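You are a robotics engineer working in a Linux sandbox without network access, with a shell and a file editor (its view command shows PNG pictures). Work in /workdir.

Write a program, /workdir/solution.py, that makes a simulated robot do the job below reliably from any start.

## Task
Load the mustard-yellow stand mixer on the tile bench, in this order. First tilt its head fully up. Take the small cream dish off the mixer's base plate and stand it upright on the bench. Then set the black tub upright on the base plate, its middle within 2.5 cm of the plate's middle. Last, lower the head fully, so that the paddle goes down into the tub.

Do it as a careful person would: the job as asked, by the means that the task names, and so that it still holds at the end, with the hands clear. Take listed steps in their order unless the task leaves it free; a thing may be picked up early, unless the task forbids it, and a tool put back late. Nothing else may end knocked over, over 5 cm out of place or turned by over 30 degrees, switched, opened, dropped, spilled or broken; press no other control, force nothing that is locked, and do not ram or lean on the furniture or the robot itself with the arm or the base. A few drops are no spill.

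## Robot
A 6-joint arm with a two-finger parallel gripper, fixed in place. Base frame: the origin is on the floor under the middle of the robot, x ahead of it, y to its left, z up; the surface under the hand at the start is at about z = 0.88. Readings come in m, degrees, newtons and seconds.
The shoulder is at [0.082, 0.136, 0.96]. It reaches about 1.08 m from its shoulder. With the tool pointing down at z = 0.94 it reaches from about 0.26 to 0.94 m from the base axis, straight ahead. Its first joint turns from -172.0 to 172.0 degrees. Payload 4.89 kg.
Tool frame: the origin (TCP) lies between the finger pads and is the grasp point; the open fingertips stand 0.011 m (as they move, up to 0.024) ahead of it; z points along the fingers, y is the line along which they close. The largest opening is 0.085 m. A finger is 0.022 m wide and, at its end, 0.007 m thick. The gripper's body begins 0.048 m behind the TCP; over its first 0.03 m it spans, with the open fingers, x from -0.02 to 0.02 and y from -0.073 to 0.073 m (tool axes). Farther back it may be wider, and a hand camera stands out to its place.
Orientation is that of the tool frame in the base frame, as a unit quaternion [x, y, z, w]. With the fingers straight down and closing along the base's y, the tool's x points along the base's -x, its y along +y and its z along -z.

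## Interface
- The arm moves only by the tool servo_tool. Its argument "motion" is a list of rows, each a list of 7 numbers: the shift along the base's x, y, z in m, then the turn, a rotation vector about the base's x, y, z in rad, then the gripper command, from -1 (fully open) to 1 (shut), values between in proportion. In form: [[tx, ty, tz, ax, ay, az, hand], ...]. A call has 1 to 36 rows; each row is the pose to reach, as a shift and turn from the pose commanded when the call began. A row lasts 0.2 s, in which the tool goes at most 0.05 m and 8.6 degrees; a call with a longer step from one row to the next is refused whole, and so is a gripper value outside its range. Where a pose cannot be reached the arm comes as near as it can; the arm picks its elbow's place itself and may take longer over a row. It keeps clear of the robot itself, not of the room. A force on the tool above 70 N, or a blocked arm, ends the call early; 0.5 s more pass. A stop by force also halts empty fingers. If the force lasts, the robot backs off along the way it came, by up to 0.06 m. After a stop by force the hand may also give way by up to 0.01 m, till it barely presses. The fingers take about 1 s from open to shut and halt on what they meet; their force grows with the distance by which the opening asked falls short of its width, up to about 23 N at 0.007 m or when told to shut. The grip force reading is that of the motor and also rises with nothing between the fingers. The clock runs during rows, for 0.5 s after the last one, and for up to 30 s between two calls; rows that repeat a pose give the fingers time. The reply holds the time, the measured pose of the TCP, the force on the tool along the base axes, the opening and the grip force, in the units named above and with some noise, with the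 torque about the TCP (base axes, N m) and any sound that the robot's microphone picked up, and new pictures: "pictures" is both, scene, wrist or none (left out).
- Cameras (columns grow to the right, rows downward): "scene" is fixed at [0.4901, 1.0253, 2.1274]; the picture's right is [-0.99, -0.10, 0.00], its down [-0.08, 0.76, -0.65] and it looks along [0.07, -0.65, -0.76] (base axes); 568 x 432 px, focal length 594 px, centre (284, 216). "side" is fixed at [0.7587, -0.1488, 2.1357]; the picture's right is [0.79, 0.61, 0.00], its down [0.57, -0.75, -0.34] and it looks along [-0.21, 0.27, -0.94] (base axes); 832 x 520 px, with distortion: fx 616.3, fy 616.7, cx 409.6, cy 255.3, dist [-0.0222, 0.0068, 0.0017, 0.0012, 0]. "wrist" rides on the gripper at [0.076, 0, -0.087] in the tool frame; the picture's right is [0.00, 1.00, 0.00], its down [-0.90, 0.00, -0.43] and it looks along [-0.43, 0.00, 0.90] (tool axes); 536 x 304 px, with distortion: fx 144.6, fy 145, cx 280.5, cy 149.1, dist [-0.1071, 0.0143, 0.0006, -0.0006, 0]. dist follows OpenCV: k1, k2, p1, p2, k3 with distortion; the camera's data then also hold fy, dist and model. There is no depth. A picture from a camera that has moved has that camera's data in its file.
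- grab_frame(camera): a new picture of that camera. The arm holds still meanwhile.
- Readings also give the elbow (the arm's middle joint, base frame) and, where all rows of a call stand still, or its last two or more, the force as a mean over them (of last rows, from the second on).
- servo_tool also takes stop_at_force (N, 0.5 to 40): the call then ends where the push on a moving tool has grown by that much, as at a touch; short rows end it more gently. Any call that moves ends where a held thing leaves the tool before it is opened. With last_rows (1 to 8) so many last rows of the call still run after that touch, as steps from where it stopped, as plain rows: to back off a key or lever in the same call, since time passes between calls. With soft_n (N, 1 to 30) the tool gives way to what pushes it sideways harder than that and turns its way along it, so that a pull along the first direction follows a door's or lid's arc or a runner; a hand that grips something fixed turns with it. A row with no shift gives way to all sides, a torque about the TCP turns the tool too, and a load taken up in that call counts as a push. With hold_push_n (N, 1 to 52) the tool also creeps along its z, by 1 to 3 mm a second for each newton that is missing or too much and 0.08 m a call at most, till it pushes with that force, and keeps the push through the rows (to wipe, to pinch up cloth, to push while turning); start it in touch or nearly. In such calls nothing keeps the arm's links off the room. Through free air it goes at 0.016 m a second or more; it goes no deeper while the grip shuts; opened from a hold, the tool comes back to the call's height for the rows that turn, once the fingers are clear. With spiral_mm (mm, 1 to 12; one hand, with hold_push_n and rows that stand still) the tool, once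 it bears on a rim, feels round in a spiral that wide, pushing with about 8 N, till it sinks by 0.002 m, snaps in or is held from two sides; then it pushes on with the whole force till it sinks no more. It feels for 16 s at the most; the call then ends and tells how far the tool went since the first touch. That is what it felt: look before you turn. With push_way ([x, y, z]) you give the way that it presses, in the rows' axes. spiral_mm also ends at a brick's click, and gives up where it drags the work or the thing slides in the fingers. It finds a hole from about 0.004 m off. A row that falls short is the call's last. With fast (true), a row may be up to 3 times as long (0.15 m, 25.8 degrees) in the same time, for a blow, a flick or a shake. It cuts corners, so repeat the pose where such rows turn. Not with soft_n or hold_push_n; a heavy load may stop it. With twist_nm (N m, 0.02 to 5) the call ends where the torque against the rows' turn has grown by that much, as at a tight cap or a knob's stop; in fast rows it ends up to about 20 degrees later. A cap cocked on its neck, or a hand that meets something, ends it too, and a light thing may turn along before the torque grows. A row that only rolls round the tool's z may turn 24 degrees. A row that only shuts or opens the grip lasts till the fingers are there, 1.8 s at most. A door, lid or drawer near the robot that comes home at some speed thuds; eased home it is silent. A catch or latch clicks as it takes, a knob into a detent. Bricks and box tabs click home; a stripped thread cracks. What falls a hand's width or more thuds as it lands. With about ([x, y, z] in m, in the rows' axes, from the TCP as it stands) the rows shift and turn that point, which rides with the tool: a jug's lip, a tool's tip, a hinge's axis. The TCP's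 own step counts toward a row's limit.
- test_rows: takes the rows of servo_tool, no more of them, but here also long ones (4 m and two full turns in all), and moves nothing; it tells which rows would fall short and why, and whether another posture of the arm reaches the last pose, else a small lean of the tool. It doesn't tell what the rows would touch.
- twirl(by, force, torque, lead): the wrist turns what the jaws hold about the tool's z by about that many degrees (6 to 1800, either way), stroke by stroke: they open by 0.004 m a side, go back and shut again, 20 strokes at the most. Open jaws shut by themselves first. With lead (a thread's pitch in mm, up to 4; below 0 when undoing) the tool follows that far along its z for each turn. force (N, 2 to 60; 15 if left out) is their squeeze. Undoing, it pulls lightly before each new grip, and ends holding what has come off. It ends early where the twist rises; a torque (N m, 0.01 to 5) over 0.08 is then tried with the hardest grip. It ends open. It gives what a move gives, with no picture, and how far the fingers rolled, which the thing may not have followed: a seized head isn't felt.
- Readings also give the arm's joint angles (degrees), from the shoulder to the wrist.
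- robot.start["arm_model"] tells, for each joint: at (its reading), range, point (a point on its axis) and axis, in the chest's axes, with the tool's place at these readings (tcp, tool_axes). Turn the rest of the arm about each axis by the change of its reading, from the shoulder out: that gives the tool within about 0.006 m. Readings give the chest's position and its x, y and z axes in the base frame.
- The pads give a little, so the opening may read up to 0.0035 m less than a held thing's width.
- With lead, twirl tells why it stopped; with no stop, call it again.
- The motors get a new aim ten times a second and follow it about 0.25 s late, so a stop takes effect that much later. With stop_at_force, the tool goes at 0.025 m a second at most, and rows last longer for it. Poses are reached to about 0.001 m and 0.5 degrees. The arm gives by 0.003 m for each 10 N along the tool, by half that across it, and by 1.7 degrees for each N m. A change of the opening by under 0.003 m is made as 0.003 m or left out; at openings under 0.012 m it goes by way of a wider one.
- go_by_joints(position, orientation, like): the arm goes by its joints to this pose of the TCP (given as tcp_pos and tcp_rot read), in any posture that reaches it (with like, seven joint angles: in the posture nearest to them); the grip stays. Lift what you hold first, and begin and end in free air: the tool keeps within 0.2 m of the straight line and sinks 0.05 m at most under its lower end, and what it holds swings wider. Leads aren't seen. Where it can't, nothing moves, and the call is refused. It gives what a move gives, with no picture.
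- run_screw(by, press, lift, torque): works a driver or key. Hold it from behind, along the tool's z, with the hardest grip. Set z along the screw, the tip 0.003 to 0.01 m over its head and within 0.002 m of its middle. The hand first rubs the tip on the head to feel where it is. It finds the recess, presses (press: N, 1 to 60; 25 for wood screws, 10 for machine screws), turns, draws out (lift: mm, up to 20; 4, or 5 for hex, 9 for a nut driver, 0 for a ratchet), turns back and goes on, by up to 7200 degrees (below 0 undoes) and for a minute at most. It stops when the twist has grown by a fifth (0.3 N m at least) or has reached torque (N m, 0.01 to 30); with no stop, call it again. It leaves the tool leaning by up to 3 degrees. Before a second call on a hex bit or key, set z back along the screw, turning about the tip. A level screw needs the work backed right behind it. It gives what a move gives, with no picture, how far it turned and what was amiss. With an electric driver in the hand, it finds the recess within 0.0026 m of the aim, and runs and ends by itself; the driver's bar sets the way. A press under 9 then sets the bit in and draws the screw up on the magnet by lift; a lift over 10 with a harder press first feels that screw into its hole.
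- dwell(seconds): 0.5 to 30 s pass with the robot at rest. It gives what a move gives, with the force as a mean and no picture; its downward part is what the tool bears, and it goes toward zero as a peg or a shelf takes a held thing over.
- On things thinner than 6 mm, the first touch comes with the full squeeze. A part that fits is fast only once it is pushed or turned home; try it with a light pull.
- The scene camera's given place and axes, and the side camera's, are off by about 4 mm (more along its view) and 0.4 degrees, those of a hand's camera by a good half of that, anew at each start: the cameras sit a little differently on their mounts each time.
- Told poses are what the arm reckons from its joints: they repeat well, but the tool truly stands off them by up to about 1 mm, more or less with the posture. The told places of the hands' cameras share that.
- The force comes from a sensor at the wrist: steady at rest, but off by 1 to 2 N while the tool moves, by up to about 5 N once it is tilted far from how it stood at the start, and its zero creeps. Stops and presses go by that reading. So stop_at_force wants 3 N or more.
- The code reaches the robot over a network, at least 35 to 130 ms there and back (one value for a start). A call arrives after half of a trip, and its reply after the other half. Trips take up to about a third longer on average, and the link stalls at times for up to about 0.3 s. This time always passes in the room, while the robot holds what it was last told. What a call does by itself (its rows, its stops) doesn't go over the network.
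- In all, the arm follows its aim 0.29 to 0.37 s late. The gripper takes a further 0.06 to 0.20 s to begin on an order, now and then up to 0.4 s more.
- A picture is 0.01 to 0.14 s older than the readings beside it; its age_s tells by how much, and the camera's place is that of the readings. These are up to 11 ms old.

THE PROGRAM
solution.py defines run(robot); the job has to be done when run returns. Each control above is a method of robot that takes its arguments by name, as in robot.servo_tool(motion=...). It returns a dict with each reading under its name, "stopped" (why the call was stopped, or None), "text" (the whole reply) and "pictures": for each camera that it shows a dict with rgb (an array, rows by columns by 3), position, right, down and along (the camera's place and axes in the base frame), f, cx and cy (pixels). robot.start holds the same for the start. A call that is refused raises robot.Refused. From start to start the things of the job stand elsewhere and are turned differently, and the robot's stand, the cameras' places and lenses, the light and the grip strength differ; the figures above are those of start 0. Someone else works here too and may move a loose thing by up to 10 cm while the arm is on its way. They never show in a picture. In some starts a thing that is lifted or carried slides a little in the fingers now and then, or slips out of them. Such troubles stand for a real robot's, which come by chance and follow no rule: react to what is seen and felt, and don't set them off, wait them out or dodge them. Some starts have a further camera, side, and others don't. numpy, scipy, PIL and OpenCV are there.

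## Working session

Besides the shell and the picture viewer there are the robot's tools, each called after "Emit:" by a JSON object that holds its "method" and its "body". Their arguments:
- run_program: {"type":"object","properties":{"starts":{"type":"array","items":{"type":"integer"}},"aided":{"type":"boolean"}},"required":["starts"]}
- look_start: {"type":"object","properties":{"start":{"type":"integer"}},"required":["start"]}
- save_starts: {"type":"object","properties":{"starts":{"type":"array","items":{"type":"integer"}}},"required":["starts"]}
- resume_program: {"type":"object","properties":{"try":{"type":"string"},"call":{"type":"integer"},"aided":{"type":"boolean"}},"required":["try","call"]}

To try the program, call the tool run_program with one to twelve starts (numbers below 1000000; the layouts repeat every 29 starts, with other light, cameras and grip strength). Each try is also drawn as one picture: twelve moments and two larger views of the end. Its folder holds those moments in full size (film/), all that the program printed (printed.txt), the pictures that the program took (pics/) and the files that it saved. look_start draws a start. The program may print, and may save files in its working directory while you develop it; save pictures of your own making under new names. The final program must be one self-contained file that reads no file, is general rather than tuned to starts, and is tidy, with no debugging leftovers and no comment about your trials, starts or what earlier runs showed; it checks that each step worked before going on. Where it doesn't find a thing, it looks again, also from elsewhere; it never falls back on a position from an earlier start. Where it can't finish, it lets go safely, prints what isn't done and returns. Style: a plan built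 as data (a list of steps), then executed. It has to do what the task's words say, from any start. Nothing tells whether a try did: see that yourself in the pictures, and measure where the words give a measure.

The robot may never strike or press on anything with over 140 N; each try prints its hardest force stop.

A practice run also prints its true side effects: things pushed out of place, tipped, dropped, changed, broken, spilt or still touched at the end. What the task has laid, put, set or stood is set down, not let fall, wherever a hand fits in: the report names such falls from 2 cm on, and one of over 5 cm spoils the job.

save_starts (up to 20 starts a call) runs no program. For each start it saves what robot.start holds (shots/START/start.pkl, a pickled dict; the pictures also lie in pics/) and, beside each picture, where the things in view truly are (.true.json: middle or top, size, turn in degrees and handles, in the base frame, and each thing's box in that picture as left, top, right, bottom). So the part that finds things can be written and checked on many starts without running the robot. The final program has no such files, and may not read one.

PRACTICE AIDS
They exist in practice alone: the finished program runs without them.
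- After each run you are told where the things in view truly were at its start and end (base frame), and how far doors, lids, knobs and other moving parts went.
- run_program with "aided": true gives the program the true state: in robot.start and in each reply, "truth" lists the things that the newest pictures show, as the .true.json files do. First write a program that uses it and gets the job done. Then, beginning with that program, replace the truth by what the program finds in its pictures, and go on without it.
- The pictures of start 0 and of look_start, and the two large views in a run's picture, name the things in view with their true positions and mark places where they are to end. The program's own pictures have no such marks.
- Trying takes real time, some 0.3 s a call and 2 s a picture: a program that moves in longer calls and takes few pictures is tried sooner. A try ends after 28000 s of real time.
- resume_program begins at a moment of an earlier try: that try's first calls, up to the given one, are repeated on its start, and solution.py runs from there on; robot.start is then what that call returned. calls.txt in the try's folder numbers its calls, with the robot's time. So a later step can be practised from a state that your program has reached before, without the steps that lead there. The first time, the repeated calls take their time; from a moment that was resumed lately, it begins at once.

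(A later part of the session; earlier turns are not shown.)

View /workdir/v/a.png

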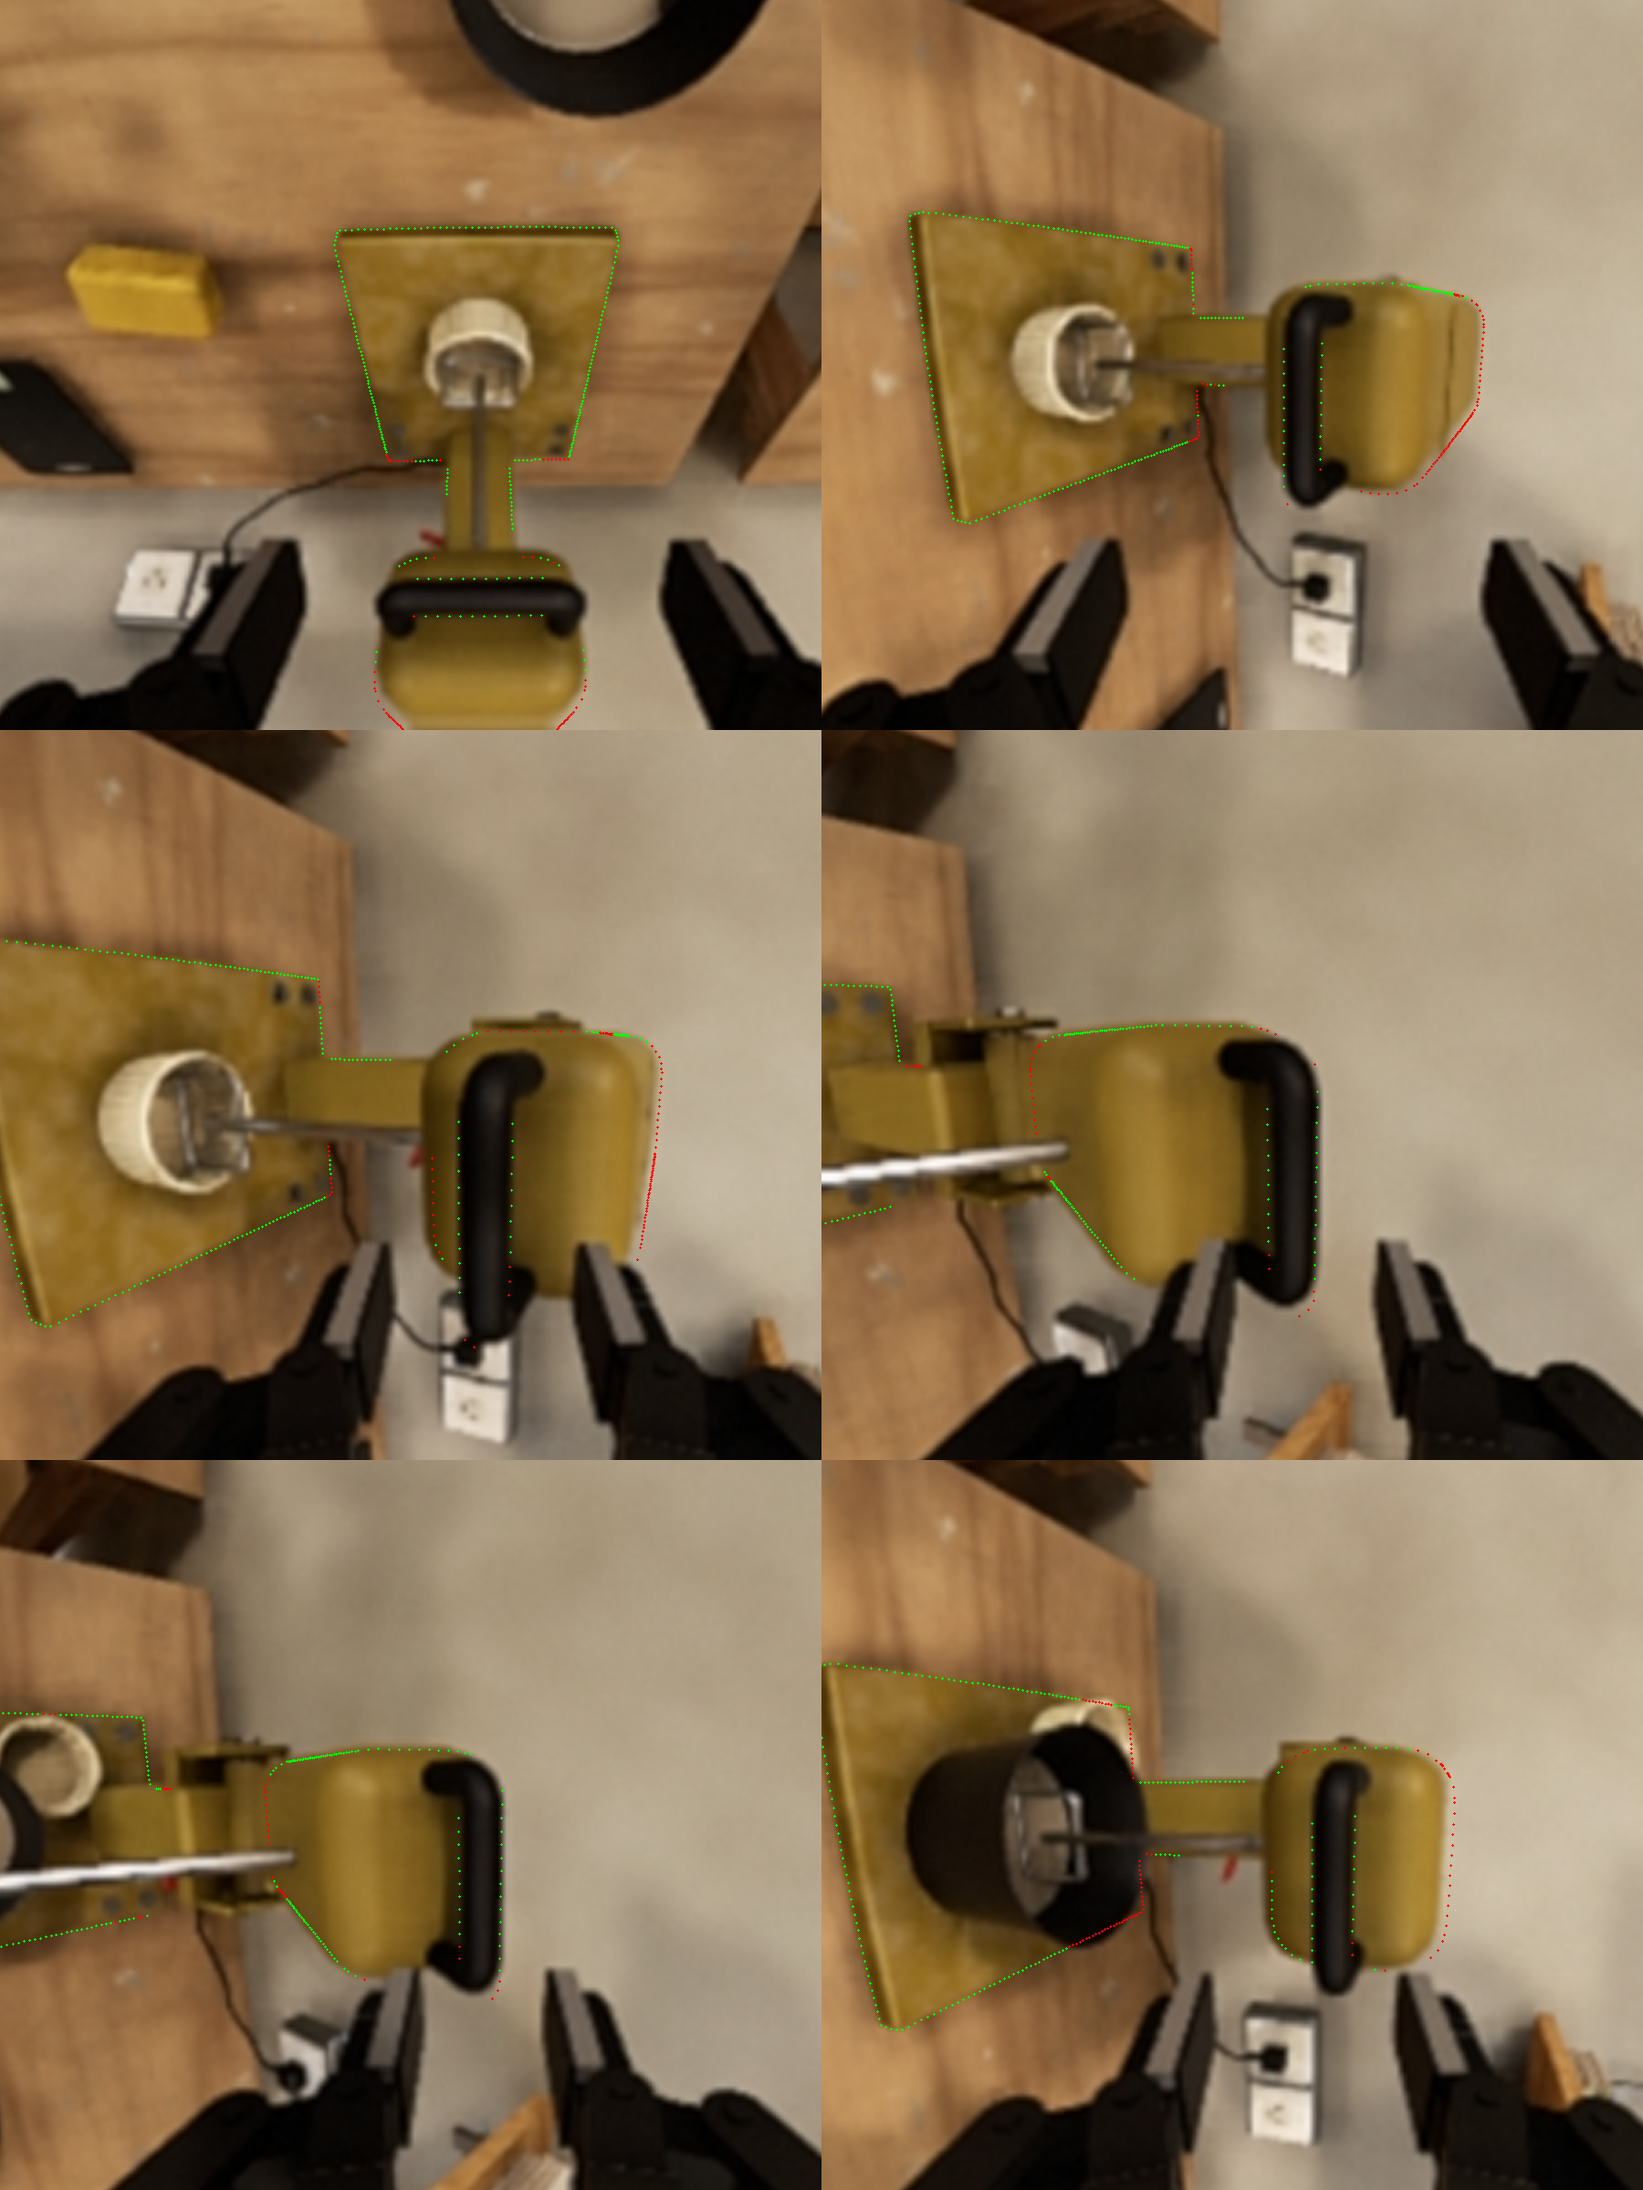

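```bash
cd /workdir && ls -la . src && cat src/a_geometry.py
```

```text
.:
total 92
drwxr-xr-x  8 agent agent 4096 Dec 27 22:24 .
drwxr-xr-x 22 root  root  4096 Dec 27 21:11 ..
-rw-r--r--  1 agent agent 1100 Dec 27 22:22 dev.py
-rw-r--r--  1 agent agent 1512 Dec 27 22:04 e1.py
-rw-r--r--  1 agent agent 2487 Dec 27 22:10 e2.py
-rw-r--r--  1 agent agent 1165 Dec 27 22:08 geo.py
-rw-r--r--  1 agent agent 4113 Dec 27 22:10 lib0.py
-rw-r--r--  1 agent agent  713 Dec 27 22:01 mont.py
-rw-r--r--  1 agent agent 1644 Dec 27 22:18 ov1.py
-rw-r--r--  1 agent agent 1340 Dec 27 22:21 ov2.py
drwxr-xr-x  2 agent agent 4096 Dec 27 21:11 pics
drwxr-xr-x  4 agent agent 4096 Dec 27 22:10 runs
drwxr-xr-x 42 agent agent 4096 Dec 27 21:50 shots
-rw-r--r--  1 agent agent  370 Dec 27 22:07 showshots.py
-rw-r--r--  1 agent agent 6600 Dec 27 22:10 solution.py
drwxr-xr-x  2 agent agent 4096 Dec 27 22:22 src
drwxr-xr-x  3 agent agent 4096 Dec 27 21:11 start0
-rw-r--r--  1 agent agent  497 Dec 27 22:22 t1.py
-rw-r--r--  1 agent agent 1865 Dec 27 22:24 t2.py
-rw-r--r--  1 agent agent  689 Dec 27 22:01 tabl.py
drwxr-xr-x  2 agent agent 4096 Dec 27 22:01 v

src:
total 32
drwxr-xr-x 2 agent agent  4096 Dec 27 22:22 .
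drwxr-xr-x 8 agent agent  4096 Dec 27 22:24 ..
-rw-r--r-- 1 agent agent 12260 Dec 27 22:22 a_geometry.py
-rw-r--r-- 1 agent agent 11328 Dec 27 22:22 b_vision.py
"""Load the stand mixer: head up, dish off the plate, tub on the plate, head down.

The mixer, the dish and the tub are found by laying their outlines onto the pictures. Moves are
chosen against a model of the arm and of what stands on the bench. Lengths are in metres and
angles in degrees. Mixer axes: the origin is under the paddle, x points to the hinge, z is height.
"""
from dataclasses import dataclass, replace
from functools import cached_property
from itertools import product

import cv2
import numpy as np
from scipy import ndimage
from scipy.spatial.transform import Rotation

X, Y, UP = np.eye(3)
BENCH = 0.88
PLATE_TOP = 0.90
HINGE = np.array([0.19, 0.0, 1.13])
HANDLE = np.array([-0.11, 0.0, 1.18])
HEAD_DOWN, HEAD_UP = 0.0, 65.0

# name, low corner, high corner, edge radius, colour of its outline, tilts with the head
MIXER_PARTS = [
    ("plate", (-0.100, -0.110, BENCH), (0.200, 0.110, PLATE_TOP), 0.002, "mustard", False),
    ("column", (0.130, -0.033, PLATE_TOP), (0.195, 0.033, 1.100), 0.008, "mustard", False),
    ("yoke", (0.145, -0.072, 1.085), (0.220, 0.072, 1.160), 0.002, None, False),
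    ("switch", (0.130, -0.075, 0.990), (0.190, -0.030, 1.070), 0.005, None, False),
    ("head", (-0.070, -0.055, 1.135), (0.175, 0.055, 1.225), 0.025, "mustard", True),
    ("handle", (-0.118, -0.046, 1.172), (-0.102, 0.046, 1.188), 0.008, "black", True),
    ("left post", (-0.112, 0.032, 1.172), (-0.060, 0.048, 1.188), 0.008, None, True),
    ("right post", (-0.112, -0.048, 1.172), (-0.060, -0.032, 1.188), 0.008, None, True),
    ("shaft", (-0.004, -0.004, 0.950), (0.004, 0.004, 1.135), 0.004, None, True),
    ("paddle", (-0.004, -0.034, 0.928), (0.004, 0.034, 0.982), 0.004, None, True),
]
# Room that the arm stays out of, in mixer axes: the wall behind it and the shelves beside it.
KEEP_OUT = [((0.27, -1.0, BENCH), (0.5, 1.0, 2.0)), ((0.03, -1.0, 1.28), (0.5, -0.20, 2.0))]


class Trouble(Exception):
    """A step did not work."""


# ---------------------------------------------------------------- geometry

def length(v):
    return np.sqrt((v * v).sum(-1))


def unit(v):
    return v / np.maximum(length(v), 1e-12)[..., None]


def turn(axis, degrees):
    """Rotation matrix about a unit axis; a stack of them for an array of angles."""
    return Rotation.from_rotvec(np.radians(degrees)[..., None] * axis).as_matrix()


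def angle_between(a, b):
    return np.degrees(np.arctan2(length(np.cross(a, b)), (a * b).sum(-1)))


def circle(count):
    angles = np.linspace(0, 2 * np.pi, count, endpoint=False)
    return np.column_stack([np.cos(angles), np.sin(angles), np.zeros(count)])


def box_distance(excess):
    """Signed distance from how far points lie beyond each pair of faces."""
    return length(np.maximum(excess, 0)) + np.minimum(excess.max(-1), 0)


def slab(start, rays, low, high):
    """Ranges along rays that lie between low and high."""
    rays = np.where(np.abs(rays) < 1e-9, 1e-9, rays)
    a, b = (low - start) / rays, (high - start) / rays
    return np.minimum(a, b), np.maximum(a, b)


BALL = np.vstack([circle(24) * np.cos(a) + UP * np.sin(a) for a in np.radians(range(-90, 91, 15))])
CORNERS = np.array(list(product((-1, 1), repeat=3)))


@dataclass(frozen=True, eq=False)
class Block:
    """A box with rounded edges."""
    origin: np.ndarray
    axes: np.ndarray
    low: tuple
    high: tuple
    radius: float = 0.0
    colour: str = None

    def distance(self, points):
        local = (points - self.origin) @ self.axes
        return box_distance(np.maximum(self.low - local, local - self.high) + self.radius) - self.radius

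    def entry(self, eye, rays, margin):
        """How far each ray goes before it comes within the margin; infinite for a miss."""
        near, far = slab((eye - self.origin) @ self.axes, rays @ self.axes,
                         np.array(self.low) - margin, np.array(self.high) + margin)
        near, far = near.max(-1), far.min(-1)
        return np.where((near < far) & (far > 0), near, np.inf)

    def surface(self):
        low, high = np.array(self.low) + self.radius, np.array(self.high) - self.radius
        corners = np.where(CORNERS > 0, high, low)
        return (corners[:, None] + self.radius * BALL).reshape(-1, 3) @ self.axes.T + self.origin


@dataclass(frozen=True)
class Kind:
    """Sizes of a round vessel, and how it is pinched by its rim."""
    name: str
    colour: str
    rim: float
    foot: float
    height: float
    wall: float
    pinch_depth: float
    sag: float


DISH = Kind("dish", "cream", rim=0.0445, foot=0.041, height=0.046, wall=0.005, pinch_depth=0.010, sag=0.0)
TUB = Kind("tub", "black", rim=0.0720, foot=0.066, height=0.095, wall=0.004, pinch_depth=0.018, sag=7.0)


@dataclass(frozen=True, eq=False)
class Vessel:
    """A dish or tub; its origin is the middle of its foot."""
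    kind: Kind
    origin: np.ndarray
    axes: np.ndarray

    @property
    def colour(self):
        return self.kind.colour

    @property
    def tilt(self):
        return angle_between(self.axes[:, 2], UP)

    def distance(self, points):
        local, half = (points - self.origin) @ self.axes, self.kind.height / 2
        excess = [length(local[..., :2]) - self.kind.rim, np.abs(local[..., 2] - half) - half]
        return box_distance(np.stack(excess, -1))

    def entry(self, eye, rays, margin):
        start, rays = (eye - self.origin) @ self.axes, rays @ self.axes
        near, far = slab(start[2], rays[..., 2], -margin, self.kind.height + margin)
        a, b = length(rays[..., :2]) ** 2 + 1e-12, rays[..., :2] @ start[:2]
        root = np.sqrt(np.maximum(b * b - a * (start[:2] @ start[:2] - (self.kind.rim + margin) ** 2), 0))
        near, far = np.maximum(near, (-b - root) / a), np.minimum(far, (-b + root) / a)
        return np.where((near < far) & (far > 0), near, np.inf)

    def surface(self):
        ring = circle(72)
        local = np.vstack([ring * self.kind.foot, ring * self.kind.rim + UP * self.kind.height])
        return local @ self.axes.T + self.origin

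    def solids(self):
        return [self]

    def moved(self, x=0.0, y=0.0, z=0.0, roll=0.0, pitch=0.0):
        """Shifted, and tilted about the middle of its rim."""
        axes = turn(X, roll) @ turn(Y, pitch) @ self.axes
        swing = (self.axes[:, 2] - axes[:, 2]) * self.kind.height
        return Vessel(self.kind, self.origin + swing + (x, y, z), axes)


@dataclass(frozen=True, eq=False)
class Mixer:
    origin: np.ndarray
    yaw: float
    tilt: float = HEAD_DOWN

    @cached_property
    def axes(self):
        return turn(UP, self.yaw)

    @cached_property
    def parts(self):
        head_axes = self.axes @ turn(Y, self.tilt)
        frames = {False: (self.origin, self.axes), True: (self.to_base(HINGE) - head_axes @ HINGE, head_axes)}
        return {name: Block(*frames[tilts], low, high, radius, colour)
                for name, low, high, radius, colour, tilts in MIXER_PARTS}

    def solids(self):
        return list(self.parts.values())

    def to_base(self, local):
        return np.asarray(local) @ self.axes.T + self.origin

    def to_local(self, points):
        return (points - self.origin) @ self.axes

    def moved(self, x=0.0, y=0.0, yaw=0.0, tilt=0.0):
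        return Mixer(self.origin + (x, y, 0), self.yaw + yaw, self.tilt + tilt)

    def off_plate(self, points):
        """Level distance from the plate's edge, negative over the plate."""
        plate, local = self.parts["plate"], self.to_local(points)
        return box_distance(np.maximum(plate.low - local, local - plate.high)[..., :2])

    def standing(self, points):
        """The points dropped onto the plate or the bench."""
        return points * (1, 1, 0) + np.where(self.off_plate(points) < 0, PLATE_TOP, BENCH)[..., None] * UP

    def tilt_at(self, handle):
        """The head's tilt that puts its handle at this point."""
        arm, rest = self.to_local(handle) - HINGE, HANDLE - HINGE
        return np.degrees(np.arctan2(arm[2], -arm[0]) - np.arctan2(rest[2], -rest[0]))


# ---------------------------------------------------------------- the arm

def chain(a, b, count):
    """Points from a to b, on a new next-to-last axis."""
    return a[..., None, :] + np.linspace(0, 1, count)[:, None] * (b - a)[..., None, :]


def gripper_balls(width):
    """Rows x, y, z, radius that cover the gripper in tool axes; the pads come first."""
    gap, shut = width / 2, 1 - (width / 0.085) ** 2
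    reach = 0.013 * shut
    pads = [(x, gap + 0.004, z + reach, 0.007) for x in (-0.006, 0.006) for z in (0.005, -0.005, -0.015)]
    links = [(x, y, z, 0.012) for x in (-0.008, 0.008) for y, z in [
        (gap + 0.012, reach - 0.029), (0.6 * gap + 0.012, -0.045), (0.3 * gap + 0.012, -0.060),
        (gap + 0.024, reach - 0.040), (0.6 * gap + 0.038, 0.5 * reach - 0.056),
        (0.2 * gap + 0.052, -0.070), (0.058, -0.086), (0.036, -0.090), (0.010, -0.080)]]
    fingers = [(x, side * y, z, r) for x, y, z, r in pads + links for side in (-1, 1)]
    body = [(0, 0, -0.105, 0.042), (0, 0, -0.145, 0.046), (-0.040, 0, -0.140, 0.025), (0, 0, -0.190, 0.048)]
    camera = [(0.055, 0, -0.125, 0.025), (0.085, 0, -0.105, 0.030)]
    return np.array(fingers + body + camera)


PADS, CAMERA = 12, 2
JOINT_LOW = np.array([-165, -85, 22, -55, 25, -100])
JOINT_HIGH = np.array([165, 100, 152, 245, 155, 160])


class Arm:
    """Closed-form posture of the arm, elbow up, and balls that cover it."""

    def __init__(self, start):
        model = start["arm_model"]
        points, across = np.array(model["point"]), np.array(model["axis"][1])
        level = points - np.outer((points - points[0]) @ across, across)
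        self.base = points[0] + start["chest position"]
        self.upper, self.fore = length(level[3] - level[1]), length(level[4] - level[3])
        self.shoulder_offset, self.wrist_offset = (points[[1, 5]] - points[0]) @ across
        self.wrist = (points[5] - points[6]) @ model["axis"][5]
        self.hand = (model["tcp"] - points[5]) @ model["axis"][6]

    def posture(self, places, turns, width):
        """Joint angles, whether they are in range, ball centres and radii for a stack of poses."""
        tool_x, tool_z = turns[..., 0], turns[..., 2]
        wrist = places - self.hand * tool_z
        out = wrist - self.base
        swing = np.arctan2(out[..., 1], out[..., 0]) - np.arcsin(np.minimum(self.wrist_offset / length(out[..., :2]), 1))
        ahead = np.stack([np.cos(swing), np.sin(swing), 0 * swing], -1)
        across = np.cross(UP, ahead)
        back = unit(np.cross(across, tool_z))
        knuckle = wrist + self.wrist * back
        far, high = ((knuckle - self.base) * ahead).sum(-1), knuckle[..., 2] - self.base[2]
        cosine = (far ** 2 + high ** 2 - self.upper ** 2 - self.fore ** 2) / (2 * self.upper * self.fore)
        bend = np.arccos(np.clip(cosine, -1, 1))
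        lift = np.arctan2(far, high) - np.arctan2(self.fore * np.sin(bend), self.upper + self.fore * np.cos(bend))
        nod = lift + bend - np.arctan2(-(back * ahead).sum(-1), -back[..., 2]) + np.pi / 2
        roll = np.arctan2((np.cross(back, tool_x) * tool_z).sum(-1), (back * tool_x).sum(-1))
        joints = np.degrees(np.stack([swing, lift, bend, nod, np.arccos((across * tool_z).sum(-1)), roll], -1))
        in_range = ((joints > JOINT_LOW) & (joints < JOINT_HIGH)).all(-1)

        elbow = self.base + self.upper * (np.sin(lift)[..., None] * ahead + np.cos(lift)[..., None] * UP)
        aside, fore_end = self.shoulder_offset * across, knuckle - self.wrist_offset * across
        links = [(chain(self.base + aside, elbow + aside, 6), 0.068), (chain(elbow, fore_end, 8), 0.055),
                 (chain(fore_end - 0.025 * across, knuckle - 0.06 * across, 2), 0.055),
                 (chain(knuckle + 0.025 * back, wrist + 0.05 * back, 2), 0.055),
                 (chain(wrist - 0.025 * tool_z, wrist + 0.01 * tool_z, 2), 0.053)]
        gripper = gripper_balls(width)
        hand = places[..., None, :] + gripper[:, :3] @ np.swapaxes(turns, -1, -2)
        centres = np.concatenate([balls for balls, _ in links] + [hand], -2)
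        radii = np.concatenate([np.full(balls.shape[-2], r) for balls, r in links] + [gripper[:, 3]])
        return joints, in_range, centres, radii
```

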